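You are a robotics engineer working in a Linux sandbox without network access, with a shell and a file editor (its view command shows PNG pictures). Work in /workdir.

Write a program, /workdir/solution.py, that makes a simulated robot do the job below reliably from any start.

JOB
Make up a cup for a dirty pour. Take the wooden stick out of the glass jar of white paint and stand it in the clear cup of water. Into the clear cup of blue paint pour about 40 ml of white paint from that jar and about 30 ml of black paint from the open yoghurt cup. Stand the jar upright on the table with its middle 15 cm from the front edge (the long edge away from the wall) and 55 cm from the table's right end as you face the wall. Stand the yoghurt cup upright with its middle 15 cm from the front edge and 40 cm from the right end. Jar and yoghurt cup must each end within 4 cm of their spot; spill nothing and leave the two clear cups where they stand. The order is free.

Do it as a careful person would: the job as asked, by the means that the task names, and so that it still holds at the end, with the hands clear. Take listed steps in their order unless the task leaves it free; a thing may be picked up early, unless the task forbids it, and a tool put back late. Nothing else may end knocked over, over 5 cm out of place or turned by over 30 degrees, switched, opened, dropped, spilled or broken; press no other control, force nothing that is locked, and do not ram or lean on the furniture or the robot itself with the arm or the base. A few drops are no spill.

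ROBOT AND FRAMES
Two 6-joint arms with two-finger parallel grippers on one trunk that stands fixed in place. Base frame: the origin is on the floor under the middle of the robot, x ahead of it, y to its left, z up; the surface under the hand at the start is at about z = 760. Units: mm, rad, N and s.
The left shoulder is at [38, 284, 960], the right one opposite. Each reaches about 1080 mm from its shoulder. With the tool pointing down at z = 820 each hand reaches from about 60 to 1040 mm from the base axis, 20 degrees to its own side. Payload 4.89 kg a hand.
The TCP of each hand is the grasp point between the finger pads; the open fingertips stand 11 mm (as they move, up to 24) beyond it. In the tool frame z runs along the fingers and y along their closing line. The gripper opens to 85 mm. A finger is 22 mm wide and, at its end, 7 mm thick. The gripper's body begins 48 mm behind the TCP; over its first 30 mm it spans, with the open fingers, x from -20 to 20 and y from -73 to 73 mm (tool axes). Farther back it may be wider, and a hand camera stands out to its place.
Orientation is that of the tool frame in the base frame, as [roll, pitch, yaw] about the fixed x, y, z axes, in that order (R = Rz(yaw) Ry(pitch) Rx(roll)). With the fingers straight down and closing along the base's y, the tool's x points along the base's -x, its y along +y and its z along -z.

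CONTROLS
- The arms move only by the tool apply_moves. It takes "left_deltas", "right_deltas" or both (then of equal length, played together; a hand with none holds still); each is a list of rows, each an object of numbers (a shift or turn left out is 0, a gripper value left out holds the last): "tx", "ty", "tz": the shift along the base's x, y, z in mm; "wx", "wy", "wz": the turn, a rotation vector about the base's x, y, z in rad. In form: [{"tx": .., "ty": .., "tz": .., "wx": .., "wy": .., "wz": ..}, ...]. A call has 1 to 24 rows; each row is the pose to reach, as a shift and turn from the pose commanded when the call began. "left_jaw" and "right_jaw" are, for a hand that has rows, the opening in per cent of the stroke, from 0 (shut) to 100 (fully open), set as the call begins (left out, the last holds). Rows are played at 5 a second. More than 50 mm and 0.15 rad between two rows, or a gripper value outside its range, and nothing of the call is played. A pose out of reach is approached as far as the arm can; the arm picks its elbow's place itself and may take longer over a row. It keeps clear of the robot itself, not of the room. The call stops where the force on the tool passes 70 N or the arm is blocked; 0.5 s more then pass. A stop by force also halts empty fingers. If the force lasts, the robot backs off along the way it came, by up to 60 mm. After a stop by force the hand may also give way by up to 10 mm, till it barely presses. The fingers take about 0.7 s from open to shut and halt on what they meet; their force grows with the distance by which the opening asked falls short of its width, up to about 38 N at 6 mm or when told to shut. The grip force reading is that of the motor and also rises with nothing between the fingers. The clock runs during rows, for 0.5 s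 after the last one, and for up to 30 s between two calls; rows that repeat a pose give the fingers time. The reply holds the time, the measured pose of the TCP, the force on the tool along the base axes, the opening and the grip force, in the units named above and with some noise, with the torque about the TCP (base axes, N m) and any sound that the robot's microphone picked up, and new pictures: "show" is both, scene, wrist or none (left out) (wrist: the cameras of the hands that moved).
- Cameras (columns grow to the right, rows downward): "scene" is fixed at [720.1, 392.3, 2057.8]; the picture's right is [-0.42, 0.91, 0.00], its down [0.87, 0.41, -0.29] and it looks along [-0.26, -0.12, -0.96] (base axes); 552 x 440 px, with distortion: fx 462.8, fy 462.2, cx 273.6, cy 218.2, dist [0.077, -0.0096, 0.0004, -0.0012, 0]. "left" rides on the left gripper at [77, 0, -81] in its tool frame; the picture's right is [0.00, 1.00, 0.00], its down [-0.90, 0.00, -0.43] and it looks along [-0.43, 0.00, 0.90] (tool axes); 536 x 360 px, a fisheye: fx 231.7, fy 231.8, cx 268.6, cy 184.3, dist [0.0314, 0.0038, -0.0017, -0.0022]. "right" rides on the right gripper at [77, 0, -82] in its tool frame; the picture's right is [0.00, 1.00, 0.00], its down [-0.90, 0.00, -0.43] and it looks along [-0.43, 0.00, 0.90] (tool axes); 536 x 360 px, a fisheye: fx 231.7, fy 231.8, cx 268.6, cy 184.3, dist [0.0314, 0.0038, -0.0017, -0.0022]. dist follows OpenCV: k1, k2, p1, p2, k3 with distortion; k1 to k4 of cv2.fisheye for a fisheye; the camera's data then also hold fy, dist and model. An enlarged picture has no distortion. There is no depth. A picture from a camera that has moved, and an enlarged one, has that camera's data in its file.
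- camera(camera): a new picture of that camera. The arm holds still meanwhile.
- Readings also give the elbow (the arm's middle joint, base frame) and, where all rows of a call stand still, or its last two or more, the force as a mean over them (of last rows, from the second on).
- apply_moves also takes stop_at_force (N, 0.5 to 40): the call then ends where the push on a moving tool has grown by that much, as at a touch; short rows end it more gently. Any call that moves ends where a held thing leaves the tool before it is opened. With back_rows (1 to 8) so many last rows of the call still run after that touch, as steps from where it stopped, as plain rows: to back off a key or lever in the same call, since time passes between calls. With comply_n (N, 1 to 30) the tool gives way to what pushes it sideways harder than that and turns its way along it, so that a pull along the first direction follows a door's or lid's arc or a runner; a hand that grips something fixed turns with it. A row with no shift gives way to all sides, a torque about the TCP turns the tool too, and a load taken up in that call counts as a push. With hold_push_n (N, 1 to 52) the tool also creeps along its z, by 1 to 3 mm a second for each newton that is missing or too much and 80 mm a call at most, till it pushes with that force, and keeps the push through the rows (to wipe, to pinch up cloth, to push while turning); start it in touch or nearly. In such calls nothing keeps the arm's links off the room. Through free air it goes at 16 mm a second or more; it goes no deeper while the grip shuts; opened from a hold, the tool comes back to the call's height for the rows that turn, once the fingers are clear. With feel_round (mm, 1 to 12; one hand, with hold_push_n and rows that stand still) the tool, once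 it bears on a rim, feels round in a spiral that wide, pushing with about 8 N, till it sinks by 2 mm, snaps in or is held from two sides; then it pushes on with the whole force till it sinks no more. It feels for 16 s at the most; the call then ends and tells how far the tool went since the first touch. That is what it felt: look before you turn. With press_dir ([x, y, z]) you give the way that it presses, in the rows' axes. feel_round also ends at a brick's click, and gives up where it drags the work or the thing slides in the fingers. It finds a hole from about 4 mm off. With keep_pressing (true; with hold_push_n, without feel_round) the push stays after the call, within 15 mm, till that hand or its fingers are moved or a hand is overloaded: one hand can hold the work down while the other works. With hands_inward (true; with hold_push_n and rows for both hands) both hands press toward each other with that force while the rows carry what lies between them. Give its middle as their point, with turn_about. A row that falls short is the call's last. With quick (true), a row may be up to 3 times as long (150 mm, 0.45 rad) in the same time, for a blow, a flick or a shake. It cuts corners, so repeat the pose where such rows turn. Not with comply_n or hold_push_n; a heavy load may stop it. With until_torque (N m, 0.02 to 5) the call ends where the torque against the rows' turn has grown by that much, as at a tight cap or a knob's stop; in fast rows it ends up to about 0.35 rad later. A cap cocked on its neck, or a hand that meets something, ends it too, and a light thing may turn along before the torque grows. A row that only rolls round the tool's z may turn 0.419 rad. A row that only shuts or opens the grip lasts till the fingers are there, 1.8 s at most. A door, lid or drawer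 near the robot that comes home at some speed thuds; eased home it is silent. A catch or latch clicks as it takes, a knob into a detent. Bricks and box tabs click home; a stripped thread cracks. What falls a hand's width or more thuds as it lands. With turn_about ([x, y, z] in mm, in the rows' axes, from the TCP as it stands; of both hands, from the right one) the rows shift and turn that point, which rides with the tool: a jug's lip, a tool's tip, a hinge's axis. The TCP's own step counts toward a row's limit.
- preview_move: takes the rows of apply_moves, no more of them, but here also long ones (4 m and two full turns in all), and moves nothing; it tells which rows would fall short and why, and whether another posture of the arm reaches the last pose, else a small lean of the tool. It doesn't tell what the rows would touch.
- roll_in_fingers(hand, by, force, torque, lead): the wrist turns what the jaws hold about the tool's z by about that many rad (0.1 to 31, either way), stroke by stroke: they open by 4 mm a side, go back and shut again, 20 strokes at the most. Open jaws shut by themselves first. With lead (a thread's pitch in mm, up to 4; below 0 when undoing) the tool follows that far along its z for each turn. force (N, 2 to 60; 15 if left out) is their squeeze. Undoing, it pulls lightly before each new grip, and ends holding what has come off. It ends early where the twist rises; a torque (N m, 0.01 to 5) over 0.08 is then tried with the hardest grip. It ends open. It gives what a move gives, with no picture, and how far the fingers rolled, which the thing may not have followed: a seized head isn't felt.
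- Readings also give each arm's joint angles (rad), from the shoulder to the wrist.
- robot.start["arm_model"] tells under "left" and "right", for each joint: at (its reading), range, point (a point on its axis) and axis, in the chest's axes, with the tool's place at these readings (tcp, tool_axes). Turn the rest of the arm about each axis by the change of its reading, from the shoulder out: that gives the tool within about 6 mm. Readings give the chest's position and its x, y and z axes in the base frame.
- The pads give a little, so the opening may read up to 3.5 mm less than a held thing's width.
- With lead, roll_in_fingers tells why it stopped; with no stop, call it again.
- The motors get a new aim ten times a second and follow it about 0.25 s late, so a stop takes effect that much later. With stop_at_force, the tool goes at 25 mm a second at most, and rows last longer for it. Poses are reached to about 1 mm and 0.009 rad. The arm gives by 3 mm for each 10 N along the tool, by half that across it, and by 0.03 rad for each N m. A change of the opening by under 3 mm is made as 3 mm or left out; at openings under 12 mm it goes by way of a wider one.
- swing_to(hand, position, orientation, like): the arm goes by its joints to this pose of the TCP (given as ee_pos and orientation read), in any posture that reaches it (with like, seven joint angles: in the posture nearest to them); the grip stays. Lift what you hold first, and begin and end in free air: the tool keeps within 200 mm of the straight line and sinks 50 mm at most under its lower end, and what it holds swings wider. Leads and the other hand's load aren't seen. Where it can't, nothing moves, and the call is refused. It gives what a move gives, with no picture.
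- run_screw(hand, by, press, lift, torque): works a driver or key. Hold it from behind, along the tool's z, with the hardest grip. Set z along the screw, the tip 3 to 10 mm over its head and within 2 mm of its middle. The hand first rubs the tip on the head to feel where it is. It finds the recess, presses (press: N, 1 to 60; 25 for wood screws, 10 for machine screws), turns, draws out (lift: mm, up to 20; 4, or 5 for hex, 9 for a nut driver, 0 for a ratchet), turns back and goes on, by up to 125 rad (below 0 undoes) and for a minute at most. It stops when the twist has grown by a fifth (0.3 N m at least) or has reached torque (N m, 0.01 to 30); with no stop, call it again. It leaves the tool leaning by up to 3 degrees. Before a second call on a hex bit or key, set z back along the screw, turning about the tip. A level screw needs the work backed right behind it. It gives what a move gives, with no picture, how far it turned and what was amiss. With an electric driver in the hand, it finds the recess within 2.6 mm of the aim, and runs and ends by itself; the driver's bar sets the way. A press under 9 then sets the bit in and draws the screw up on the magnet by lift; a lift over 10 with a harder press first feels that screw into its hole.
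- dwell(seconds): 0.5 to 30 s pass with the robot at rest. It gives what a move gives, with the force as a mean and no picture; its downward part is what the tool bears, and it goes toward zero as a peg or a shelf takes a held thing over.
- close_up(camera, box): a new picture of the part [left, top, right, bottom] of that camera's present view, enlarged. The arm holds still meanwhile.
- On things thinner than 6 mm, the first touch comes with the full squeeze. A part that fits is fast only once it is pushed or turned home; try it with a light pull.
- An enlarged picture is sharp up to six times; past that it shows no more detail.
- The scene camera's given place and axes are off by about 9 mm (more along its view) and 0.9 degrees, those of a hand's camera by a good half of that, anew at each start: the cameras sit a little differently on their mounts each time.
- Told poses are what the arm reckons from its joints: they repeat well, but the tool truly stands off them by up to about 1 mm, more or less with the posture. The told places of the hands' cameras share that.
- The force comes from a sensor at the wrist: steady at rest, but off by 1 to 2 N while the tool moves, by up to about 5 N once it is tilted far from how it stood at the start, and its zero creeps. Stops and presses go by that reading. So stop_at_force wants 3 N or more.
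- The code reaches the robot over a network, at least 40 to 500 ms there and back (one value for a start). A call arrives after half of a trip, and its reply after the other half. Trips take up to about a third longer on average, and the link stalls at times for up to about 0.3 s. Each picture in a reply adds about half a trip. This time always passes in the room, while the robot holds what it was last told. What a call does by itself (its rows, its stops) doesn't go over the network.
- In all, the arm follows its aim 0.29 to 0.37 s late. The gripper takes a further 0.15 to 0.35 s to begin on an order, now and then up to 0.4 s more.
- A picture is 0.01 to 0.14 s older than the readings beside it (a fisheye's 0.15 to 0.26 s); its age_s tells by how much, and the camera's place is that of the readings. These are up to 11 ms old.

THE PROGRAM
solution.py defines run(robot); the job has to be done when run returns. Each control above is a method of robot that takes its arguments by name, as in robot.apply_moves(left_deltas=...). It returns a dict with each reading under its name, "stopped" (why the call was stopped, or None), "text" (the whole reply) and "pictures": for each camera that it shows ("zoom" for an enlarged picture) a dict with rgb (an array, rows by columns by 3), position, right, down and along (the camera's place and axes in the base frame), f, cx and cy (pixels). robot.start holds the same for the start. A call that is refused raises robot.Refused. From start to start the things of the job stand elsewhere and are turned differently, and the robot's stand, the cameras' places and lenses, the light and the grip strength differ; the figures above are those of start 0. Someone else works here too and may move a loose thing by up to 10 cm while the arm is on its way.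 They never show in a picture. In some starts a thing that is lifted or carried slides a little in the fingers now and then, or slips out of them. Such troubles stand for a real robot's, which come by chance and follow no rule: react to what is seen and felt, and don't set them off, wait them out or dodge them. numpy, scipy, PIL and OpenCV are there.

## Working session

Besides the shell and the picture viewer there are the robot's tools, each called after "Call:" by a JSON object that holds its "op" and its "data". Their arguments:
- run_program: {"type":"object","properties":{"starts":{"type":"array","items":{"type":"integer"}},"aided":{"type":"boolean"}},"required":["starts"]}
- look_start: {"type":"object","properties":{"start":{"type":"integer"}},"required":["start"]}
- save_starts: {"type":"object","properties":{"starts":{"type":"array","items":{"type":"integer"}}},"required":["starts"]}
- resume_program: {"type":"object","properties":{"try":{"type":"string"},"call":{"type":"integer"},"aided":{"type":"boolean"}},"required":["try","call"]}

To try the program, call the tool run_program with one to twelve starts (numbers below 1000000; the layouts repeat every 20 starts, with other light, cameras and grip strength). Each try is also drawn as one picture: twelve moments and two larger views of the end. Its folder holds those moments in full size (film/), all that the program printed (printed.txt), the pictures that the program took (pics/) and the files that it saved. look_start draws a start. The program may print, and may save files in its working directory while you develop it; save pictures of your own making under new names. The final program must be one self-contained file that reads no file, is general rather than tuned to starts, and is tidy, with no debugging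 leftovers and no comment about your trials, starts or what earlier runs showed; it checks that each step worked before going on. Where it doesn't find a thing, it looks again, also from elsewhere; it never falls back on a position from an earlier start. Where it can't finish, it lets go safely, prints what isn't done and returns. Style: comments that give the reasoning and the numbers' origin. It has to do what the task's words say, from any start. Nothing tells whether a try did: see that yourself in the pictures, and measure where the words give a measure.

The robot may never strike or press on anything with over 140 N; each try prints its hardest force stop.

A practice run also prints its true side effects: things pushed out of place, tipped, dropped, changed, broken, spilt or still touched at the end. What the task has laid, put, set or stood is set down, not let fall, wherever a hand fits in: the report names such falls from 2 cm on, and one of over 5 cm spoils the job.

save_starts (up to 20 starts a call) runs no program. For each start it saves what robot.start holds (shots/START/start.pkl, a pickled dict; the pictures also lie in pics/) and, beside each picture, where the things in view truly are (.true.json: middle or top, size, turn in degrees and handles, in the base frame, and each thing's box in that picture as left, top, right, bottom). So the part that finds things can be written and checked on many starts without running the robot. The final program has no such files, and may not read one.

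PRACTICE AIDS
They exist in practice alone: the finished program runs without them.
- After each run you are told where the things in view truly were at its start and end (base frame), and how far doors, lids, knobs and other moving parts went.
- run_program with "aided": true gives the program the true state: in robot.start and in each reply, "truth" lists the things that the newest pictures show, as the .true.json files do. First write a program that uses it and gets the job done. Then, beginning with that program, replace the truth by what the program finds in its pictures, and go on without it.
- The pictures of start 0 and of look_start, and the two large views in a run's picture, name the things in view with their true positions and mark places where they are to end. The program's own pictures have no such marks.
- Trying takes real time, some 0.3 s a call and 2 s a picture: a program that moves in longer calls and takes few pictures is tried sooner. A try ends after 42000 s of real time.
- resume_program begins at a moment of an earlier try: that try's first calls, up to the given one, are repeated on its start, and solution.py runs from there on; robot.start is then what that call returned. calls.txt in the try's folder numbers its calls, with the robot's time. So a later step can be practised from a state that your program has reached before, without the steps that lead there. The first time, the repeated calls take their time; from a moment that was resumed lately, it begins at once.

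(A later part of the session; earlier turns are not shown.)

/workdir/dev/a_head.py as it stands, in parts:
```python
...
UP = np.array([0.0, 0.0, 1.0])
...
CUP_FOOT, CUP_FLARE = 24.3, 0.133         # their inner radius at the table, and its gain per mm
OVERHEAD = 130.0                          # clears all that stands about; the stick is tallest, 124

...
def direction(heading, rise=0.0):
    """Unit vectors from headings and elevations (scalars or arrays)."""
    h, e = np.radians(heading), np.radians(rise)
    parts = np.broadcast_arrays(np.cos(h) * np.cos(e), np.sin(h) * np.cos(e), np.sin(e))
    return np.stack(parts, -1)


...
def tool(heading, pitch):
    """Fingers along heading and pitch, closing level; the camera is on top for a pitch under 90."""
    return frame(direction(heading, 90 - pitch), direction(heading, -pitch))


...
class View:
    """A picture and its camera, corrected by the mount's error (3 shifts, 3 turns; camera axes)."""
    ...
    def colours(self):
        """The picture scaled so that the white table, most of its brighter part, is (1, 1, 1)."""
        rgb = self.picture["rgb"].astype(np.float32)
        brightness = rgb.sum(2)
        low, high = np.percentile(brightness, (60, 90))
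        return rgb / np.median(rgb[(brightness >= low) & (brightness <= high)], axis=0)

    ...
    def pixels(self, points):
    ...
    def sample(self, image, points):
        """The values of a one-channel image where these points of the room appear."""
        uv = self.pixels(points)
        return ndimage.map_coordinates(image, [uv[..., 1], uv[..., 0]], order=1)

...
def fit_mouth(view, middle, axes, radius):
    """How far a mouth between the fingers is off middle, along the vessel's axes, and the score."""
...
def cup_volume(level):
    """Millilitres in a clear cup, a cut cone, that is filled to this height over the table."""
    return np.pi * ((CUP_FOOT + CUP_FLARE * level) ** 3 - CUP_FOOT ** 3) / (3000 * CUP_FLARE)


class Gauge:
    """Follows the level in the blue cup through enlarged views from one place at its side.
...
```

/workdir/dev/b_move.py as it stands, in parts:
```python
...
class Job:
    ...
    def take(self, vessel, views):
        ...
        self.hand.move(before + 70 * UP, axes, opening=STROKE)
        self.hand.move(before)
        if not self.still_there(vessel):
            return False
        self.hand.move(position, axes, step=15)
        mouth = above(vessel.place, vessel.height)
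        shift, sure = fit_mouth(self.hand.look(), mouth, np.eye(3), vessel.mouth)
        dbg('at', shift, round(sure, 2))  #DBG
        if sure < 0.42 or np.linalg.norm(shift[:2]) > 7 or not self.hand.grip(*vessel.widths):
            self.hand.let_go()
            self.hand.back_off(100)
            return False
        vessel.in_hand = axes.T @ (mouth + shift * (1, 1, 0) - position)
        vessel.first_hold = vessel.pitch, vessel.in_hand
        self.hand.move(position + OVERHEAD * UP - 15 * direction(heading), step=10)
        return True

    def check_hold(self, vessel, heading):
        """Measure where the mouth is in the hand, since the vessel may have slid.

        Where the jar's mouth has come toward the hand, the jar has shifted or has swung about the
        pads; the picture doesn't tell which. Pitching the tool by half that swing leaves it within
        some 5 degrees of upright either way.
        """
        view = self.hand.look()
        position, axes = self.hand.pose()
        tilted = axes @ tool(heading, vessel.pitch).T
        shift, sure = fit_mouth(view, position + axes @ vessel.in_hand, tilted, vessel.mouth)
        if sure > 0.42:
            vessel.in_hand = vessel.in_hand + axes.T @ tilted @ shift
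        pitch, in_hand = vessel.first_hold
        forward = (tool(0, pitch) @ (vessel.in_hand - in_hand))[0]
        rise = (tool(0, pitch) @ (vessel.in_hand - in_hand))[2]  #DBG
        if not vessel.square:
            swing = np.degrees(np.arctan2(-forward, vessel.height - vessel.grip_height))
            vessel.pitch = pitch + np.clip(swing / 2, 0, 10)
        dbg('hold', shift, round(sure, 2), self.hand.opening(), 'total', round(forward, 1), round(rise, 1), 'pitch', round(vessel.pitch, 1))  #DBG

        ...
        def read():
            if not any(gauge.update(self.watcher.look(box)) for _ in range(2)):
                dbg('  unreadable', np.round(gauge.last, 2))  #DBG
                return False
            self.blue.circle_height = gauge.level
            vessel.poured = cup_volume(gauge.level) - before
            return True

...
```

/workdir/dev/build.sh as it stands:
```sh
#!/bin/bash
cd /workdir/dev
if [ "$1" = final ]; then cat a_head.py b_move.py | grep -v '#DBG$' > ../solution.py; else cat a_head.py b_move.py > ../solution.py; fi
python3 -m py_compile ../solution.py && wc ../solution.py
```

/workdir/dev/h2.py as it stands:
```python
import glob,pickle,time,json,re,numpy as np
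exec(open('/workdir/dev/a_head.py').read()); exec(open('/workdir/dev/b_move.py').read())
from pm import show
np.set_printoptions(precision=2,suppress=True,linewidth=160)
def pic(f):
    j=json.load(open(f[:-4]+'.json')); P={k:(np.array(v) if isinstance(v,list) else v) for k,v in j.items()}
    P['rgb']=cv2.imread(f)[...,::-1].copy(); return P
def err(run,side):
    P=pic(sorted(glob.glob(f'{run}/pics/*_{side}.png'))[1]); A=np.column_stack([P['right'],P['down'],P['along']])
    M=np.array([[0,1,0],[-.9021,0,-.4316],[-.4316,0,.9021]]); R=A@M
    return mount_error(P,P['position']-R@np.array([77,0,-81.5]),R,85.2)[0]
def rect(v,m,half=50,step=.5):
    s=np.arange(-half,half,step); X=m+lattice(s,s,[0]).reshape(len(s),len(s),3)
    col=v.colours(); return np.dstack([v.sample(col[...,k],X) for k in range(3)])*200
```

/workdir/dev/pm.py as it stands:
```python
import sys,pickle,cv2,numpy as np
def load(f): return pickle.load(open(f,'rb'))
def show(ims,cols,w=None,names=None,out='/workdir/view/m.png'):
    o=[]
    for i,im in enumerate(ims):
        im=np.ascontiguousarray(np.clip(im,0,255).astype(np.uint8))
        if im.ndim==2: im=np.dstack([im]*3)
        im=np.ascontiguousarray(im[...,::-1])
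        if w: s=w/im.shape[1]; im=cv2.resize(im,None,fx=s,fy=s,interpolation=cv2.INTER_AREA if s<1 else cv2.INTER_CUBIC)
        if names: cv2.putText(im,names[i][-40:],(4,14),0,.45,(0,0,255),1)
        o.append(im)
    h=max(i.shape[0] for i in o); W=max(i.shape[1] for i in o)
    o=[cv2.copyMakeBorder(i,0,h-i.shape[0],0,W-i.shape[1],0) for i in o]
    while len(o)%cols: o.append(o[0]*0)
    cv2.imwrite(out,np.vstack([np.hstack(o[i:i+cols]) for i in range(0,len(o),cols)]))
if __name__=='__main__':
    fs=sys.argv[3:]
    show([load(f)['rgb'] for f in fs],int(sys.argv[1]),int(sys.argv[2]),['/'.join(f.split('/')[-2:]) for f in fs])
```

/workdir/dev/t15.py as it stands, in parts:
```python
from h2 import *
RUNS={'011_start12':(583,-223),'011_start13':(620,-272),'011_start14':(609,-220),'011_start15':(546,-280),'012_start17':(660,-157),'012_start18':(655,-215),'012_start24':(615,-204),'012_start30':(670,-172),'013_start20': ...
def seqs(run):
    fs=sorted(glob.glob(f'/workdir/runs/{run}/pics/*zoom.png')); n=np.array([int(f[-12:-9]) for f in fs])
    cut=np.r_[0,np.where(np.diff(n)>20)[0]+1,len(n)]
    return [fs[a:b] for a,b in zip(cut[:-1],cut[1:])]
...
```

```bash
cd /workdir/dev; cat > t25.py <<'EOF'
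from t15 import *
def dbg(*a): pass
ims=[]
for run in ('013_start20','013_start21','013_start38','012_start17'):
    c=np.array(RUNS[run],float); e=err('/workdir/runs/'+run,'left'); v=View(pic(seqs(run)[0][0]),e); G=Gauge(v,c,False)
    az=G.heading+np.arange(-90,90,.5); L=np.arange(90,20,-.2)
    P=G.middle+direction(az)[None]*(CUP_FOOT+.8+CUP_FLARE*L)[:,None,None]+L[:,None,None]*UP
    col=v.colours(); im=np.dstack([v.sample(col[...,k],P) for k in range(3)])*220
    im=np.ascontiguousarray(np.clip(im,0,255).astype(np.uint8))
    for l in range(30,90,10): cv2.putText(im,f'-{l}',(0,int((90-l)*5)+4),0,.4,(255,0,0),1)
    ims.append(im); print(run,G.level)
    g=im.mean(2); r=ndimage.grey_closing(g,size=(11,1))-g
    for lo in range(30,330,30):
        pr=np.median(r[:,lo:lo+30],1); pk=[round(L[i],1) for i in range(2,len(L)-2) if pr[i]>25 and pr[i]==pr[max(0,i-8):i+8].max()]
        if pk: print('  ',lo,pk,[round(cup_volume(p)-cup_volume(3)) for p in pk])
show(ims,4)
EOF
python3 t25.py
```

```text
013_start20 34.09999999999992
   90 [np.float64(33.0)] [67]
   120 [np.float64(33.2)] [68]
   150 [np.float64(33.2)] [68]
   180 [np.float64(33.2)] [68]
   210 [np.float64(33.2)] [68]
   240 [np.float64(33.2)] [68]
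   270 [np.float64(61.0), np.float64(49.0), np.float64(37.0), np.float64(33.2)] [149, 112, 78, 68]
   300 [np.float64(61.2), np.float64(37.2)] [150, 78]
013_start21 31.99999999999993
   60 [np.float64(59.0), np.float64(47.0), np.float64(35.0)] [143, 106, 73]
   90 [np.float64(59.0), np.float64(34.8), np.float64(31.0)] [143, 72, 62]
   120 [np.float64(31.2)] [63]
   150 [np.float64(31.0)] [62]
   180 [np.float64(31.2)] [63]
   210 [np.float64(31.2)] [63]
   240 [np.float64(31.0)] [62]
   270 [np.float64(31.0)] [62]
013_start38 37.09999999999991
   90 [np.float64(63.6), np.float64(51.8), np.float64(39.8)] [158, 120, 85]
   150 [np.float64(36.2)] [76]
   180 [np.float64(36.4)] [76]
   210 [np.float64(36.4)] [76]
   240 [np.float64(36.2)] [76]
   270 [np.float64(36.0)] [75]
012_start17 33.199999999999925
   60 [np.float64(60.0), np.float64(48.0), np.float64(36.0)] [146, 109, 75]
   90 [np.float64(60.0), np.float64(35.8)] [146, 75]
   150 [np.float64(32.4)] [66]
   180 [np.float64(32.2)] [65]
   210 [np.float64(32.2)] [65]
   240 [np.float64(32.4)] [66]
   270 [np.float64(87.4), np.float64(32.4)] [246, 66]
   300 [np.float64(87.4)] [246]
```

View /workdir/view/m.png

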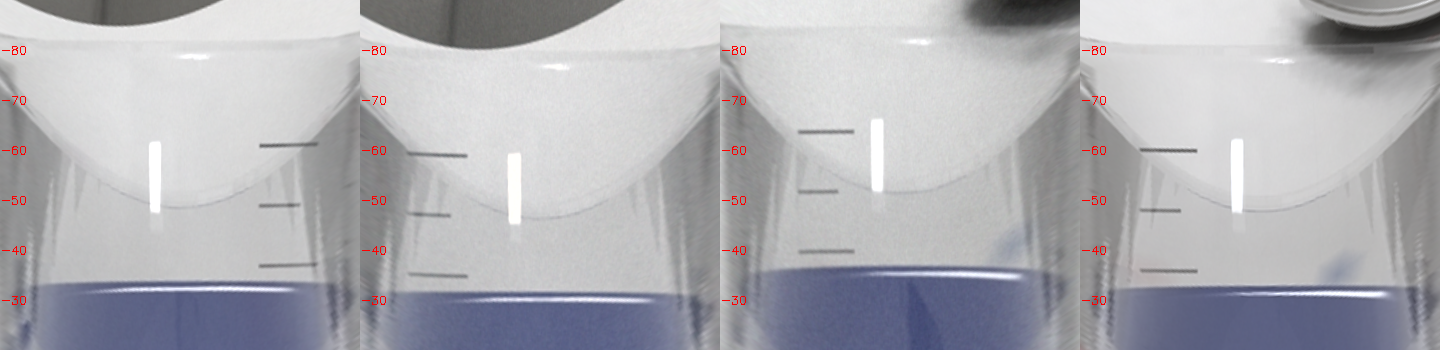

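```bash
cd /workdir/dev; grep -h '^at \|^close\|^stick\|^still\|^here\|^ready\|^survey' ../runs/013_start22/dbg.txt | cut -c1-220; cat > t26.py <<'EOF'
from h2 import *
import sys
M=np.array([[0,1,0],[-.9021,0,-.4316],[-.4316,0,.9021]])
def toolpose(P):
    A=np.column_stack([P['right'],P['down'],P['along']]); R=A@M
    return P['position']-R@np.array([77,0,-81.5]),R
ims=[];nm=[]
for run in sys.argv[1:]:
    e=err(run,'right'); k=0
    for f in sorted(glob.glob(run+'/pics/*_right.png')):
        P=pic(f); pos,R=toolpose(P); pitch=np.degrees(np.arctan2(-R[2,2],R[2,0]))
        if abs(pitch-64.4)<1 or pos[2]>1000 or abs(R[2,1])>.05 or pitch>100: continue
        ax=R@tool(0,49).T
        mouth=pos+R@(tool(0,49).T@(np.array([0,0,32.])+1*tool(0,49)[:,2]))
        v=View(P,e); g,s=fit_mouth(v,mouth,ax,27)
        if k<5:
            k+=1; im=cv2.resize(P['rgb'],None,fx=1.5,fy=1.5,interpolation=cv2.INTER_CUBIC)
            for u in v.pixels(mouth+ax@g+27*direction(np.arange(0,360,10))@ax.T): cv2.circle(im,tuple(int(x) for x in (u+.5)*1.5),1,(255,0,0),-1)
            ims.append(im[150:500,230:580]); nm.append(f'{f[-13:-10]} {g} {s:.2f}')
show(ims,5,310,nm)
EOF
python3 t26.py ../runs/013_start22 ../runs/013_start21
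```

```text
survey [('cup of blue paint', array([ 602.2, -324.9]), 0.77), ('cup of water', array([542.2, 194.6]), 0.91), ('jar', array([792.7,  91.4]), 0.8), ('yoghurt cup', array([920. ,  52.6]), 0.75)]
close cup of water [542.2 194.4] 0.96
close jar [792.4  91.4] 0.94
stick [ -3.2 -20.8 261.7  57.5  46.6] 0.97
still jar [ 0.  -0.8] 0.69
here cup of water [-0.9 -1.2] 0.91
stick length 139.70000000000005
close cup of water [542.9 194.5] 0.74
stick [ -5.5 -32.1 261.8  55.5  46.3] 1.04
close jar [793.1  92.8] 0.95
still jar [ 0.8 -0.2] 0.95
at [ 0.4 -0.9 -0.6] 0.44
here cup of blue paint [ 0.1 -0.2] 0.54
ready [ 0.2 -0.3] 0.87
still cup of blue paint [-0.3  0.1] 0.87
close jar [476.6  -2.1] 0.73
close yoghurt cup [920.5  52.6] 0.89
still yoghurt cup [ 0.2 -0.2] 0.97
at [0.4 0.5 0.1] 0.77
here cup of blue paint [0.2 1.2] 0.62
ready [-0.6  0.2] 0.77
still cup of blue paint [0.1 0. ] 0.76
close yoghurt cup [ 476.6 -153.4] 0.88
close jar [476.7  -2.1] 0.72
```

View /workdir/view/m.png

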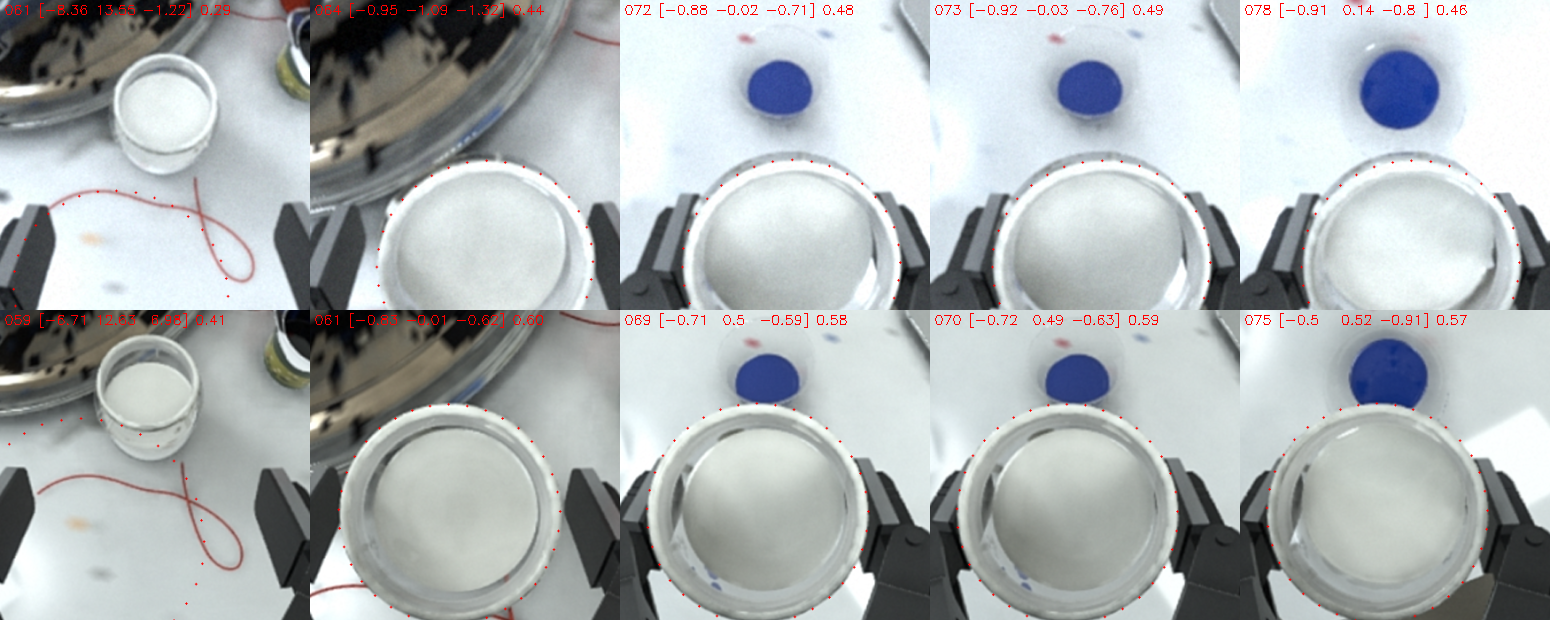

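```bash
cd /workdir/dev; python3 - <<'EOF'
s=open('b_move.py').read()
s=s.replace("if sure < 0.42 or np.linalg.norm(shift[:2]) > 7","if sure < LEAST_MOUTH or np.linalg.norm(shift[:2]) > 7")
s=s.replace("if sure > 0.42:","if sure > LEAST_MOUTH:")
open('b_move.py','w').write(s)
s=open('a_head.py').read()
s=s.replace('''OVERHEAD = 130.0 ''','''LEAST_MOUTH = 0.33                        # a mouth's outline scores 0.43 to 0.77, by the light
OVERHEAD = 130.0 ''')
open('a_head.py','w').write(s)
EOF
./build.sh; grep -h -m1 '  t ' ../runs/013_*/dbg.txt
```

```text
 1090  6689 55622 ../solution.py
  t 170.3 tilt 69.0 ml 9.3 flow 5.8 op 64.0 [37.7  0.7  0.   0. ]
  t 139.3 tilt 70.5 ml 5.7 flow 3.3 op 64.4 [33.5  0.6  0.   0. ]
  t 174.0 tilt 64.5 ml 8.0 flow 3.3 op 64.4 [34.9  0.7  0.   0. ]
  t 133.9 tilt 72.0 ml 9.6 flow 7.7 op 64.5 [40.8  0.6  0.   0. ]
```

Call:
{"op": "run_program", "data": {"starts": [23,25,26,27,28,29,31,36,39,50]}}

```text
start 23: the program ran to its end; ended at 303 s after 264 calls; force stops 0; side effects: none; picture: runs/014_start23/film.png
truly, at the start (base frame, mm): stir stick middle [791.0, 130.0, 824.0], turned -99.0 degrees; mixing cup middle [553.0, 226.0, 801.0], turned 71.0 degrees; paint jar middle [793.0, 139.0, 802.0], turned -90.0 degrees; cup of blue middle [578.0, -135.0, 801.0], turned -165.0 degrees; table front strip top [465.0, 350.0, 760.0], turned -90.0 degrees; yoghurt cup middle [922.0, 102.0, 788.0], turned -90.0 degrees
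truly, at the end (base frame, mm): stir stick middle [552.0, 207.0, 822.0], turned -98.0 degrees; mixing cup middle [553.0, 226.0, 801.0], turned 71.0 degrees; paint jar middle [480.0, 48.0, 802.0], turned -69.0 degrees; cup of blue middle [578.0, -135.0, 801.0], turned -165.0 degrees; table front strip top [465.0, 350.0, 760.0], turned -90.0 degrees; yoghurt cup middle [480.0, -102.0, 788.0], turned -73.0 degrees; pulling string middle [759.0, 80.0, 761.0]
truly, parts that move: kitchen scale tare button slides from 0 (shut) to 2 (open) mm: -0 at the start, -0 to -0 on the way, -0 at the end
Done: 39 ml of 40 poured from the jar, which stands 1 mm from its spot.
Done: 29 ml of 30 poured from the yoghurt cup, which stands 1 mm from its spot.

start 25: the program ran to its end; ended at 318 s after 264 calls; force stops 0; side effects: none; picture: runs/014_start25/film.png
truly, at the start (base frame, mm): stir stick middle [791.0, 131.0, 824.0], turned -99.0 degrees; mixing cup middle [533.0, 248.0, 801.0], turned -43.0 degrees; paint jar middle [793.0, 140.0, 802.0], turned -90.0 degrees; cup of blue middle [641.0, -134.0, 801.0], turned -18.0 degrees; table front strip top [465.0, 350.0, 760.0], turned -90.0 degrees; yoghurt cup middle [922.0, 102.0, 788.0], turned -90.0 degrees; small riser cup middle [726.0, 305.0, 780.0], turned -90.0 degrees
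truly, at the end (base frame, mm): stir stick middle [532.0, 229.0, 822.0], turned -100.0 degrees; mixing cup middle [533.0, 248.0, 801.0], turned -43.0 degrees; paint jar middle [484.0, 48.0, 802.0], turned -66.0 degrees; cup of blue middle [641.0, -134.0, 801.0], turned -18.0 degrees; table front strip top [465.0, 350.0, 760.0], turned -90.0 degrees; yoghurt cup middle [483.0, -104.0, 788.0], turned -73.0 degrees; pulling string middle [759.0, 80.0, 761.0]
truly, parts that move: kitchen scale tare button slides from 0 (shut) to 2 (open) mm: -0 at the start, -0 to -0 on the way, -0 at the end
Done: 42 ml of 40 poured from the jar, which stands 3 mm from its spot.
Done: 30 ml of 30 poured from the yoghurt cup, which stands 2 mm from its spot.

start 26: the program ran to its end; ended at 738 s after 505 calls; force stops 0; side effects: none; picture: runs/014_start26/film.png
truly, at the start (base frame, mm): stir stick middle [791.0, 80.0, 824.0], turned -99.0 degrees; mixing cup middle [552.0, 176.0, 801.0], turned -154.0 degrees; paint jar middle [793.0, 89.0, 802.0], turned -90.0 degrees; cup of blue middle [662.0, -197.0, 801.0], turned -39.0 degrees; table front strip top [465.0, 300.0, 760.0], turned -90.0 degrees; yoghurt cup middle [922.0, 52.0, 788.0], turned -90.0 degrees; small riser cup middle [726.0, 255.0, 780.0], turned -90.0 degrees; kitchen scale tare button middle [794.0, -415.0, 779.0], slid to -0.0 (shut 0.0, open 2.0)
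truly, at the end (base frame, mm): stir stick middle [549.0, 157.0, 822.0], turned -98.0 degrees; mixing cup middle [552.0, 176.0, 801.0], turned -154.0 degrees; paint jar middle [475.0, -4.0, 802.0], turned -69.0 degrees; cup of blue middle [662.0, -197.0, 801.0], turned -39.0 degrees; table front strip top [465.0, 300.0, 760.0], turned -90.0 degrees; yoghurt cup middle [476.0, -153.0, 788.0], turned -72.0 degrees; kitchen scale tare button middle [794.0, -415.0, 779.0], slid to -0.0 (shut 0.0, open 2.0); kitchen scale middle [880.0, -360.0, 769.0], turned -90.0 degrees; spare string middle [865.0, -203.0, 761.0]; pulling string middle [759.0, 30.0, 761.0]
truly, parts that move: kitchen scale tare button slides from 0 (shut) to 2 (open) mm: -0 at the start, -0 to -0 on the way, -0 at the end
The yoghurt cup: the level in the blue cup could not be read.
The yoghurt cup: the cup of blue paint would not stay in view.
The yoghurt cup: the cup of blue paint was moved.
The yoghurt cup: the cup of blue paint would not stay in view.
The yoghurt cup: the cup of blue paint was moved.
The yoghurt cup: the cup of blue paint was moved.
Not done: pouring from the yoghurt cup and placing it (it failed time and again).
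Done: 42 ml of 40 poured from the jar, which stands 2 mm from its spot.

start 27: the program ran to its end; ended at 342 s after 255 calls; force stops 0; side effects: none; picture: runs/014_start27/film.png
truly, at the start (base frame, mm): stir stick middle [741.0, 80.0, 824.0], turned -99.0 degrees; mixing cup middle [480.0, 180.0, 801.0], turned -90.0 degrees; paint jar middle [743.0, 89.0, 802.0], turned -90.0 degrees; cup of blue middle [620.0, -199.0, 801.0], turned 1.0 degrees; table front strip top [415.0, 300.0, 760.0], turned -90.0 degrees; yoghurt cup middle [872.0, 52.0, 788.0], turned -90.0 degrees; small riser cup middle [676.0, 255.0, 780.0], turned -90.0 degrees; small riser cup middle [679.0, 403.0, 780.0], turned -90.0 degrees; flower painting middle [781.0, 327.0, 805.0], turned -91.0 degrees
truly, at the end (base frame, mm): stir stick middle [477.0, 162.0, 822.0], turned -100.0 degrees; mixing cup middle [480.0, 180.0, 801.0], turned -90.0 degrees; paint jar middle [428.0, -7.0, 802.0], turned -63.0 degrees; cup of blue middle [620.0, -199.0, 801.0], turned 1.0 degrees; table front strip top [415.0, 300.0, 760.0], turned -90.0 degrees; yoghurt cup middle [428.0, -155.0, 788.0], turned -73.0 degrees; pulling string middle [709.0, 30.0, 761.0]
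truly, parts that move: kitchen scale tare button slides from 0 (shut) to 2 (open) mm: -0 at the start, -0 to -0 on the way, -0 at the end
Done: 42 ml of 40 poured from the jar, which stands 0 mm from its spot.
Done: 30 ml of 30 poured from the yoghurt cup, which stands 0 mm from its spot.

start 28: the program ran to its end; ended at 503 s after 357 calls; force stops 0; side effects: none; picture: runs/014_start28/film.png
truly, at the start (base frame, mm): stir stick middle [741.0, 130.0, 824.0], turned -99.0 degrees; mixing cup middle [471.0, 227.0, 801.0], turned 31.0 degrees; paint jar middle [743.0, 139.0, 802.0], turned -90.0 degrees; cup of blue middle [556.0, -76.0, 801.0], turned 115.0 degrees; table front strip top [415.0, 350.0, 760.0], turned -90.0 degrees; yoghurt cup middle [872.0, 102.0, 788.0], turned -90.0 degrees; small riser cup middle [676.0, 305.0, 780.0], turned -90.0 degrees; flower painting middle [781.0, 377.0, 805.0], turned -91.0 degrees; small riser cup middle [679.0, 453.0, 780.0], turned -90.0 degrees; pulling string middle [709.0, 80.0, 761.0]; spare string middle [815.0, -153.0, 761.0]; kitchen scale tare button middle [744.0, -365.0, 779.0], slid to -0.0 (shut 0.0, open 2.0); round drip tray middle [775.0, 381.0, 770.0], turned -90.0 degrees
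truly, at the end (base frame, mm): stir stick middle [468.0, 209.0, 822.0], turned -100.0 degrees; mixing cup middle [471.0, 227.0, 801.0], turned 31.0 degrees; paint jar middle [428.0, 47.0, 802.0], turned -69.0 degrees; cup of blue middle [556.0, -76.0, 801.0], turned 115.0 degrees; table front strip top [415.0, 350.0, 760.0], turned -90.0 degrees; yoghurt cup middle [428.0, -103.0, 788.0], turned -71.0 degrees; pulling string middle [709.0, 80.0, 761.0]
truly, parts that move: kitchen scale tare button slides from 0 (shut) to 2 (open) mm: -0 at the start, -0 to -0 on the way, -0 at the end
The yoghurt cup: the level in the blue cup could not be read.
Done: 41 ml of 40 poured from the jar, which stands 2 mm from its spot.
Done: 30 ml of 30 poured from the yoghurt cup, which stands 0 mm from its spot.

start 29: the program ran to its end; ended at 270 s after 255 calls; force stops 0; side effects: none; picture: runs/014_start29/film.png
truly, at the start (base frame, mm): stir stick middle [791.0, 80.0, 824.0], turned -99.0 degrees; mixing cup middle [546.0, 174.0, 801.0], turned 15.0 degrees; paint jar middle [793.0, 89.0, 802.0], turned -90.0 degrees; cup of blue middle [599.0, -121.0, 801.0], turned 100.0 degrees; table front strip top [465.0, 300.0, 760.0], turned -90.0 degrees; yoghurt cup middle [922.0, 52.0, 788.0], turned -90.0 degrees; small riser cup middle [726.0, 255.0, 780.0], turned -90.0 degrees
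truly, at the end (base frame, mm): stir stick middle [545.0, 155.0, 822.0], turned -100.0 degrees; mixing cup middle [546.0, 174.0, 801.0], turned 15.0 degrees; paint jar middle [477.0, -1.0, 802.0], turned -68.0 degrees; cup of blue middle [599.0, -121.0, 801.0], turned 100.0 degrees; table front strip top [465.0, 300.0, 760.0], turned -90.0 degrees; yoghurt cup middle [479.0, -151.0, 788.0], turned -72.0 degrees; pulling string middle [759.0, 30.0, 761.0]
truly, parts that move: kitchen scale tare button slides from 0 (shut) to 2 (open) mm: -0 at the start, -0 to -0 on the way, -0 at the end
Done: 38 ml of 40 poured from the jar, which stands 2 mm from its spot.
Done: 29 ml of 30 poured from the yoghurt cup, which stands 0 mm from its spot.

start 31: the program ran to its end; ended at 324 s after 279 calls; force stops 0; side effects: none; picture: runs/014_start31/film.png
truly, at the start (base frame, mm): stir stick middle [841.0, 30.0, 824.0], turned -99.0 degrees; mixing cup middle [600.0, 111.0, 801.0], turned -11.0 degrees; paint jar middle [843.0, 39.0, 802.0], turned -90.0 degrees; cup of blue middle [690.0, -240.0, 801.0], turned -6.0 degrees; table front strip top [515.0, 250.0, 760.0], turned -90.0 degrees; yoghurt cup middle [972.0, 2.0, 788.0], turned -90.0 degrees; small riser cup middle [776.0, 205.0, 780.0], turned -90.0 degrees; small riser cup middle [779.0, 353.0, 780.0], turned -90.0 degrees
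truly, at the end (base frame, mm): stir stick middle [595.0, 93.0, 822.0], turned -102.0 degrees; mixing cup middle [600.0, 111.0, 801.0], turned -11.0 degrees; paint jar middle [527.0, -50.0, 802.0], turned -69.0 degrees; cup of blue middle [690.0, -240.0, 801.0], turned -6.0 degrees; table front strip top [515.0, 250.0, 760.0], turned -90.0 degrees; yoghurt cup middle [528.0, -199.0, 788.0], turned -72.0 degrees; pulling string middle [809.0, -20.0, 761.0]
truly, parts that move: kitchen scale tare button slides from 0 (shut) to 2 (open) mm: -0 at the start, -0 to -0 on the way, -0 at the end
Stick: it slipped out of the fingers.
Done: 40 ml of 40 poured from the jar, which stands 1 mm from its spot.
Done: 30 ml of 30 poured from the yoghurt cup, which stands 1 mm from its spot.

start 36: the program ran to its end; ended at 322 s after 261 calls; force stops 0; side effects: none; picture: runs/014_start36/film.png
truly, at the start (base frame, mm): stir stick middle [841.0, 130.0, 824.0], turned -99.0 degrees; mixing cup middle [588.0, 245.0, 801.0], turned -161.0 degrees; paint jar middle [843.0, 139.0, 802.0], turned -90.0 degrees; cup of blue middle [712.0, -192.0, 801.0], turned 90.0 degrees; table front strip top [515.0, 350.0, 760.0], turned -90.0 degrees; yoghurt cup middle [972.0, 102.0, 788.0], turned -90.0 degrees; small riser cup middle [776.0, 305.0, 780.0], turned -90.0 degrees
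truly, at the end (base frame, mm): stir stick middle [583.0, 227.0, 822.0], turned -99.0 degrees; mixing cup middle [588.0, 245.0, 801.0], turned -161.0 degrees; paint jar middle [527.0, 48.0, 802.0], turned -69.0 degrees; cup of blue middle [712.0, -192.0, 801.0], turned 90.0 degrees; table front strip top [515.0, 350.0, 760.0], turned -90.0 degrees; yoghurt cup middle [528.0, -102.0, 788.0], turned -73.0 degrees; pulling string middle [809.0, 80.0, 761.0]
truly, parts that move: kitchen scale tare button slides from 0 (shut) to 2 (open) mm: -0 at the start, -0 to -0 on the way, -0 at the end
Done: 39 ml of 40 poured from the jar, which stands 1 mm from its spot.
Done: 29 ml of 30 poured from the yoghurt cup, which stands 1 mm from its spot.

start 39: the program ran to its end; ended at 331 s after 265 calls; force stops 0; side effects: none; picture: runs/014_start39/film.png
truly, at the start (base frame, mm): stir stick middle [791.0, 130.0, 824.0], turned -99.0 degrees; mixing cup middle [547.0, 228.0, 801.0], turned 101.0 degrees; paint jar middle [793.0, 139.0, 802.0], turned -90.0 degrees; cup of blue middle [622.0, -94.0, 801.0], turned -56.0 degrees; table front strip top [465.0, 350.0, 760.0], turned -90.0 degrees; yoghurt cup middle [922.0, 102.0, 788.0], turned -90.0 degrees; small riser cup middle [726.0, 305.0, 780.0], turned -90.0 degrees; small riser cup middle [729.0, 453.0, 780.0], turned -90.0 degrees; flower painting middle [831.0, 377.0, 805.0], turned -91.0 degrees; round drip tray middle [825.0, 381.0, 770.0], turned -90.0 degrees; pulling string middle [759.0, 80.0, 761.0]
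truly, at the end (base frame, mm): stir stick middle [543.0, 210.0, 822.0], turned -99.0 degrees; mixing cup middle [547.0, 228.0, 801.0], turned 101.0 degrees; paint jar middle [478.0, 47.0, 802.0], turned -70.0 degrees; cup of blue middle [622.0, -94.0, 801.0], turned -56.0 degrees; table front strip top [465.0, 350.0, 760.0], turned -90.0 degrees; yoghurt cup middle [478.0, -103.0, 788.0], turned -75.0 degrees; pulling string middle [759.0, 80.0, 761.0]
truly, parts that move: kitchen scale tare button slides from 0 (shut) to 2 (open) mm: -0 at the start, -0 to -0 on the way, -0 at the end
Done: 41 ml of 40 poured from the jar, which stands 2 mm from its spot.
Done: 27 ml of 30 poured from the yoghurt cup, which stands 0 mm from its spot.

start 50: the program ran to its end; ended at 409 s after 261 calls; force stops 0; side effects: none; picture: runs/014_start50/film.png
truly, at the start (base frame, mm): stir stick middle [791.0, 80.0, 824.0], turned -99.0 degrees; mixing cup middle [556.0, 162.0, 801.0], turned 92.0 degrees; paint jar middle [793.0, 89.0, 802.0], turned -90.0 degrees; cup of blue middle [670.0, -172.0, 801.0], turned -118.0 degrees; table front strip top [465.0, 300.0, 760.0], turned -90.0 degrees; yoghurt cup middle [922.0, 52.0, 788.0], turned -90.0 degrees; small riser cup middle [726.0, 255.0, 780.0], turned -90.0 degrees; kitchen scale tare button middle [794.0, -415.0, 779.0], slid to -0.0 (shut 0.0, open 2.0)
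truly, at the end (base frame, mm): stir stick middle [555.0, 143.0, 822.0], turned -99.0 degrees; mixing cup middle [556.0, 162.0, 801.0], turned 92.0 degrees; paint jar middle [479.0, 1.0, 802.0], turned -70.0 degrees; cup of blue middle [670.0, -172.0, 801.0], turned -118.0 degrees; table front strip top [465.0, 300.0, 760.0], turned -90.0 degrees; yoghurt cup middle [479.0, -146.0, 788.0], turned -71.0 degrees; pulling string middle [759.0, 30.0, 761.0]
truly, parts that move: kitchen scale tare button slides from 0 (shut) to 2 (open) mm: -0 at the start, -0 to -0 on the way, -0 at the end
Done: 42 ml of 40 poured from the jar, which stands 1 mm from its spot.
Done: 31 ml of 30 poured from the yoghurt cup, which stands 0 mm from its spot.
```

```bash
cd /workdir; sed -n '/close yoghurt/,$p' runs/014_start26/dbg.txt | cut -c1-120 | head -90
```

```text
close yoghurt cup [920.2  52. ] 0.96
flats [np.float64(58.78128550599441), np.float64(55.38109857150806)] 57.08119203875123
approach (np.float64(55.08119203875123), 49) 205.93169932159117
still yoghurt cup [ 0.1 -0.6] 0.99
at [ 0.1 -0.3 -0.5] 0.77
grip 62.0 15.8
pour 65 110
hold [-0.4  0.  -4.4] 0.77 62.0 total -0.2 -4.4 pitch 49
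here cup of blue paint [0.1 1. ] 0.57
hold [0.3 0.1 0.1] 0.77 62.0 total 0.0 -4.3 pitch 49
ready [-0.   0.3] 0.75
still cup of blue paint [0.1 0. ] 0.75
gauge [-0.4 -0.3] 48.9 0.6
  t 260.9 tilt 49.5 ml 5.1 flow 3.2 op 62.0 [48.9  0.6 50.6  0.6]
  t 262.5 tilt 51.0 ml 8.1 flow 1.9 op 62.0 [48.9  0.6 51.6  0.5]
  t 264.1 tilt 52.5 ml 12.4 flow 2.7 op 62.0 [48.9  0.6 53.   0.6]
  t 265.7 tilt 54.0 ml 15.5 flow 1.9 op 62.0 [49.5  0.2 54.   0.5]
  t 267.3 tilt 55.5 ml 19.0 flow 2.2 op 62.0 [50.6  0.  55.1  0.4]
  t 268.9 tilt 57.0 ml 21.5 flow 1.6 op 62.0 [67.   0.  55.9  0.4]
  unreadable [66.8  0.1 56.5  0.3]
  unreadable [66.8  0.1 57.6  0.3]
approach (70, 49) 85.2467339580508
hold [0.5 0.4 1.1] 0.77 62.0 total 0.5 -3.2 pitch 49
STOP 295.1 [ 476.4 -150.6  811.6] stopped in row 11 (right hand): the force on the tool changed by as much as was asked;
touch True [ 0.5  0.3 -1.8]
close cup of blue paint [ 663.  -197.4] 0.34
close cup of blue paint [ 660.6 -194.5] 0.37
close yoghurt cup [ 475.  -153.3] 0.92
flats [np.float64(68.38090570161916), np.float64(70.65064086985547)] 69.51577328573731
approach (np.float64(67.51577328573731), 49) 85.67603244935395
still yoghurt cup [ 0.1 -0.7] 0.95
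at [ 0.7 -0.9 -0.7] 0.77
grip 61.6 15.2
pour 65 110
hold [-0.5  0.4 -3.3] 0.77 61.6 total 0.2 -3.3 pitch 49
here cup of blue paint [-1.6 -6.9] 0.36
hold [-0.3 -0.3 -0.4] 0.77 61.6 total -0.2 -3.8 pitch 49
ready [-0.8  8. ] 0.42
hold [0.4 0.1 0.6] 0.77 61.6 total 0.0 -3.2 pitch 49
here cup of blue paint [ 0.4 -0.3] 0.36
hold [-0.3 -0.1 -0.2] 0.77 61.6 total -0.2 -3.5 pitch 49
ready [-1.2  8.5] 0.42
hold [0.5 0.4 0.3] 0.77 61.6 total 0.4 -3.2 pitch 49
here cup of blue paint [ 0.2 -0.1] 0.36
hold [-0.6 -0.5 -0.4] 0.77 61.6 total -0.3 -3.6 pitch 49
ready [ 2.4 11.7] 0.43
hold [0.7 0.6 0.4] 0.77 61.6 total 0.5 -3.2 pitch 49
here cup of blue paint [-0.2  0.1] 0.36
hold [-0.2 -0.2 -0.1] 0.77 61.6 total 0.2 -3.3 pitch 49
ready [ 3.3 12.2] 0.42
approach (70, 49) 82.89871223967357
hold [-0.  -0.2  0.1] 0.77 61.6 total 0.0 -3.2 pitch 49
STOP 397.0 [ 476.4 -150.2  810.4] stopped in row 12 (right hand): the force on the tool changed by as much as was asked;
touch True [ 0.3 -0.2 -3. ]
close cup of blue paint [ 663.2 -197.7] 0.34
close cup of blue paint [ 660.9 -193.5] 0.36
close yoghurt cup [ 475.3 -153. ] 0.93
flats [np.float64(70.48883820189893), np.float64(72.69003903035707)] 71.58943861612799
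approach (np.float64(69.58943861612799), 49) 84.30263505679657
still yoghurt cup [-0.1 -0.6] 0.96
at [-0.5 -0.4 -2.7] 0.77
grip 61.6 15.2
pour 65 110
hold [ 0.7  0.6 -2.9] 0.77 61.6 total 0.9 -2.9 pitch 49
here cup of blue paint [-1.4 -7.9] 0.35
hold [ 0.2 -0.3 -0.8] 0.77 61.6 total 0.7 -3.6 pitch 49
ready [-1.1  7.8] 0.42
still cup of blue paint [ 6.4 -5.7] 0.4
approach (70, 49) 81.47426038617269
hold [-0.1  0.4  0.6] 0.77 61.6 total 1.1 -3.0 pitch 49
STOP 469.7 [ 476.  -150.8  819.5] stopped in row 6 (right hand): the force on the tool changed by as much as was asked; 
touch True [-0.1  0.4  6.3]
close cup of blue paint [ 661.3 -196.1] 0.35
close cup of blue paint [ 660.4 -194.9] 0.36
close yoghurt cup [ 475.1 -152.7] 0.93
flats [np.float64(70.89276311366777), np.float64(72.09334615766765)] 71.4930546356677
approach (np.float64(69.4930546356677), 49) 84.03490851417205
still yoghurt cup [-0.1 -0.8] 0.96
at [ 0.6 -0.8 -1.4] 0.77
grip 61.6 15.2
pour 65 110
hold [-0.5  0.7 -3.1] 0.77 61.6 total 0.4 -3.1 pitch 49
here cup of blue paint [-1.4 -6.5] 0.35
hold [-0.8 -0.2 -9.8] 0.77 61.6 total -0.1 -12.9 pitch 49
ready [ 2.5 10.7] 0.44
hold [0.7 0.8 1.7] 0.77 61.6 total 0.9 -11.2 pitch 49
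here cup of blue paint [ 0.1 -0.2] 0.36
hold [ 0.2 -0.7 -0. ] 0.77 61.6 total 0.4 -11.2 pitch 49
ready [ 2.3 10.8] 0.44
hold [ 0.2  0.7 -7. ] 0.77 61.6 total 1.1 -18.2 pitch 49
```

```bash
cd /workdir; sed -n '/close yoghurt/,$p' runs/014_start28/dbg.txt | cut -c1-120 | grep -v 'hold\|close\|flats\|approach\|grip\|^at'; echo; sed -n 4,22p runs/014_start31/dbg.txt | cut -c1-150; grep -c unread runs/014*/dbg.txt
```

```text
still yoghurt cup [-0.  -0.4] 0.99
pour 65 110
here cup of blue paint [1.3 2.7] 0.65
ready [-1.3 -2.1] 0.65
still cup of blue paint [0.2 0. ] 0.66
gauge [-0.4 -0.3] 46.3 0.62
  t 308.6 tilt 49.5 ml 1.2 flow 0.6 op 62.6 [46.3  0.6 46.7  0.9]
  t 310.5 tilt 51.0 ml 1.2 flow 0.0 op 62.6 [46.3  0.6 46.7  0.9]
  t 312.6 tilt 52.5 ml 8.0 flow 3.2 op 62.6 [46.3  0.6 49.   0.5]
  t 314.6 tilt 54.0 ml 8.0 flow 0.0 op 62.6 [46.3  0.6 49.   0.5]
  t 316.5 tilt 55.5 ml 13.4 flow 2.8 op 62.6 [46.3  0.6 50.8  0.4]
  t 318.4 tilt 57.0 ml 16.1 flow 1.4 op 62.6 [47.6  0.1 51.7  0.5]
  t 320.4 tilt 58.5 ml 17.9 flow 0.9 op 62.6 [59.4  0.1 52.3  0.4]
  unreadable [59.2  0.1 53.1  0.2]
  unreadable [59.7  0.1 54.4  0.3]
STOP 347.9 [ 428.9 -100.6  811. ] stopped in row 10 (right hand): the force on the tool changed by as much as was asked;
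touch True [ 0.2  0.5 -1.6]
still yoghurt cup [-0.5 -0.2] 0.98
pour 65 110
here cup of blue paint [-0.6 -1.7] 0.47
ready [1.1 3.6] 0.53
still cup of blue paint [-0.1 -1.1] 0.47
gauge [-1.3 -0.8] 46.9 0.47
  t 408.5 tilt 31.5 ml 17.9 flow 0.0 op 61.9 [47.   0.5 46.9  1. ]
  t 410.5 tilt 33.0 ml 17.9 flow 0.0 op 61.9 [46.8  0.5 46.8  1. ]
  t 412.4 tilt 34.5 ml 17.9 flow 0.0 op 61.9 [46.9  0.5 46.8  1. ]
  t 414.3 tilt 36.0 ml 17.9 flow 0.0 op 61.9 [46.9  0.5 46.9  1. ]
  t 416.2 tilt 37.5 ml 17.9 flow 0.0 op 61.9 [46.9  0.5 46.9  1. ]
  t 418.2 tilt 39.0 ml 17.9 flow 0.0 op 61.9 [46.9  0.5 46.9  1. ]
  t 420.1 tilt 40.5 ml 17.9 flow 0.0 op 61.9 [46.8  0.5 46.8  1. ]
  t 422.1 tilt 42.0 ml 17.9 flow 0.0 op 61.9 [46.8  0.5 46.8  1. ]
  t 424.1 tilt 43.5 ml 17.9 flow 0.0 op 61.9 [46.8  0.5 46.8  1. ]
  t 426.0 tilt 45.0 ml 17.9 flow 0.0 op 61.9 [46.8  0.5 46.7  1. ]
  t 428.0 tilt 46.5 ml 17.9 flow 0.0 op 61.9 [46.9  0.5 46.9  1. ]
  t 430.0 tilt 48.0 ml 17.9 flow 0.0 op 61.9 [46.8  0.5 46.8  1. ]
  t 431.9 tilt 49.5 ml 17.9 flow 0.0 op 61.9 [46.8  0.5 46.7  1. ]
  t 433.8 tilt 51.0 ml 17.9 flow 0.0 op 61.9 [46.9  0.5 46.8  1. ]
  t 435.7 tilt 52.5 ml 17.9 flow 0.0 op 61.9 [46.8  0.5 46.8  1. ]
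  t 437.6 tilt 54.0 ml 17.9 flow 0.0 op 61.9 [46.8  0.5 46.8  1. ]
  t 439.5 tilt 55.5 ml 17.9 flow 0.0 op 61.9 [46.9  0.5 46.8  1. ]
  t 441.4 tilt 57.0 ml 17.9 flow 0.0 op 61.9 [46.8  0.5 46.8  1. ]
  t 443.3 tilt 58.5 ml 17.9 flow 0.0 op 61.9 [46.8  0.5 46.8  1. ]
  t 445.2 tilt 60.0 ml 17.9 flow 0.0 op 61.9 [46.9  0.5 46.9  1. ]
  t 447.2 tilt 61.5 ml 17.9 flow 0.0 op 61.9 [46.9  0.5 46.9  1. ]
  t 449.1 tilt 63.0 ml 19.7 flow 0.9 op 61.9 [46.8  0.5 47.5  0.9]
  t 451.1 tilt 64.5 ml 20.0 flow 0.1 op 61.9 [46.9  0.5 47.6  0.9]
  t 452.9 tilt 66.0 ml 23.9 flow 2.1 op 61.9 [46.9  0.5 48.9  0.5]
  t 454.9 tilt 66.8 ml 23.3 flow 0.0 op 61.9 [46.8  0.5 48.7  0.5]
  t 456.7 tilt 68.3 ml 27.5 flow 2.3 op 61.9 [46.8  0.5 50.1  0.5]
  t 458.6 tilt 68.3 ml 27.2 flow 0.0 op 61.9 [46.8  0.5 50.   0.5]
  t 460.5 tilt 69.8 ml 29.6 flow 1.3 op 61.9 [46.8  0.5 50.8  0.4]
  settled 50.9 29.9
STOP 484.7 [ 428.6 -100.7  810.7] stopped in row 11 (right hand): the force on the tool changed by as much as was asked;
touch True [-0.1  0.6 -1.1]

corner (array([ 377.7, -600. ,  760. ]), np.float64(0.0))
survey [('cup of blue paint', array([ 690.6, -239.4]), 0.67), ('cup of water', array([600.8, 111. ]), 0.97), ('jar', array([843. ,  39.4]), 0.95), ('y
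close cup of water [600.1 111.1] 0.98
close jar [842.9  40.5] 0.91
stick [ -3.5 -20.6 263.2  56.9  47.2] 1.01
still jar [0.5 0. ] 0.66
grip 1.6 27.0
STOP 41.0 [831.9 -40.1 937.1] stopped in row 7 (right hand): the held thing left the tool; the commanded pose is now the
close cup of water [600.2 111.1] 0.98
stick [32.3 16.7 -1.4 55.8 63.5] 0.19
close cup of water [600.6 110.7] 0.91
stick [  0.8 -35.4 295.1  42.8  61.2] 0.24
close cup of water [600.3 111. ] 0.97
close jar [842.8  41.7] 0.91
stick [ -4.8 -20.9 257.5  58.9  47.9] 1.04
still jar [ 0.8 -0. ] 0.75
grip 1.6 26.8
here cup of water [-0.4 -0.5] 0.98
STOP 82.0 [599.7 110.1 907. ] stopped in row 8 (right hand): the force on the tool changed by as much as was asked; the 
runs/014_start23/dbg.txt:0
runs/014_start25/dbg.txt:1
runs/014_start26/dbg.txt:2
runs/014_start27/dbg.txt:0
runs/014_start28/dbg.txt:2
runs/014_start29/dbg.txt:0
runs/014_start31/dbg.txt:0
runs/014_start36/dbg.txt:0
runs/014_start39/dbg.txt:2
runs/014_start50/dbg.txt:0
```

```bash
cd /workdir/dev; cat > t27.py <<'EOF'
from t15 import *
ims=[];nm=[]
for run,k in (('014_start26',1),('014_start28',1),('014_start39',1)):
    B=seqs(run)[k]
    for f in (B[2],B[-8],B[-6],B[-4],B[-1]):
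        ims.append(pic(f)['rgb'][::-1,::-1][90:360,110:420]); nm.append(run[-2:]+' '+f[-12:-9])
show(ims,5,310,nm)
EOF
python3 t27.py; grep -B3 -A6 unread ../runs/014_start{25,39}/dbg.txt | cut -c14-110
```

```text
tart25/dbg.txt-  t 274.9 tilt 65.3 ml 24.1 flow 0.2 op 62.1 [52.4  0.  55.3  0.5]
tart25/dbg.txt-  t 276.4 tilt 66.8 ml 27.5 flow 2.3 op 62.1 [52.2  0.  56.4  0.4]
tart25/dbg.txt-  t 277.9 tilt 66.8 ml 27.5 flow 0.0 op 62.1 [53.2  0.  56.4  0.4]
tart25/dbg.txt:  unreadable [56.2  0.1 57.1  0.4]
tart25/dbg.txt-  settled 57.2 30.1
tart25/dbg.txt-approach (70, 49) 56.46770847634765
tart25/dbg.txt-hold [-0.   0.8  1.1] 0.77 62.1 total 1.2 -1.8 pitch 49
tart25/dbg.txt-STOP 302.2 [ 482.4 -102.   810.3] stopped in row 12 (right hand): the force on the
tart25/dbg.txt-touch True [-0.2  0.3 -1.7]
tart25/dbg.txt-close yoghurt cup [ 480.4 -104.3] 0.94

tart39/dbg.txt-  t 274.6 tilt 66.0 ml 18.7 flow 1.2 op 62.1 [57.   0.1 53.4  0.5]
tart39/dbg.txt-  t 276.1 tilt 67.5 ml 21.2 flow 1.7 op 62.1 [50.3  0.1 54.2  0.4]
tart39/dbg.txt-  t 277.8 tilt 69.0 ml 21.2 flow 0.0 op 62.1 [51.1  0.  54.2  0.4]
tart39/dbg.txt:  unreadable [51.3  0.1 55.4  0.4]
tart39/dbg.txt:  unreadable [52.2  0.  56.2  0.4]
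tart39/dbg.txt-  settled 56.1 27.2
tart39/dbg.txt-approach (70, 49) 54.199537115489804
tart39/dbg.txt-hold [0.4 0.7 0.1] 0.77 62.1 total 0.6 -2.3 pitch 49
tart39/dbg.txt-STOP 314.3 [478.7 -99.3 810.8] stopped in row 11 (right hand): the force on the to
tart39/dbg.txt-touch True [-0.   1.  -1.8]
tart39/dbg.txt-close yoghurt cup [ 478.6 -103.1] 0.95
```

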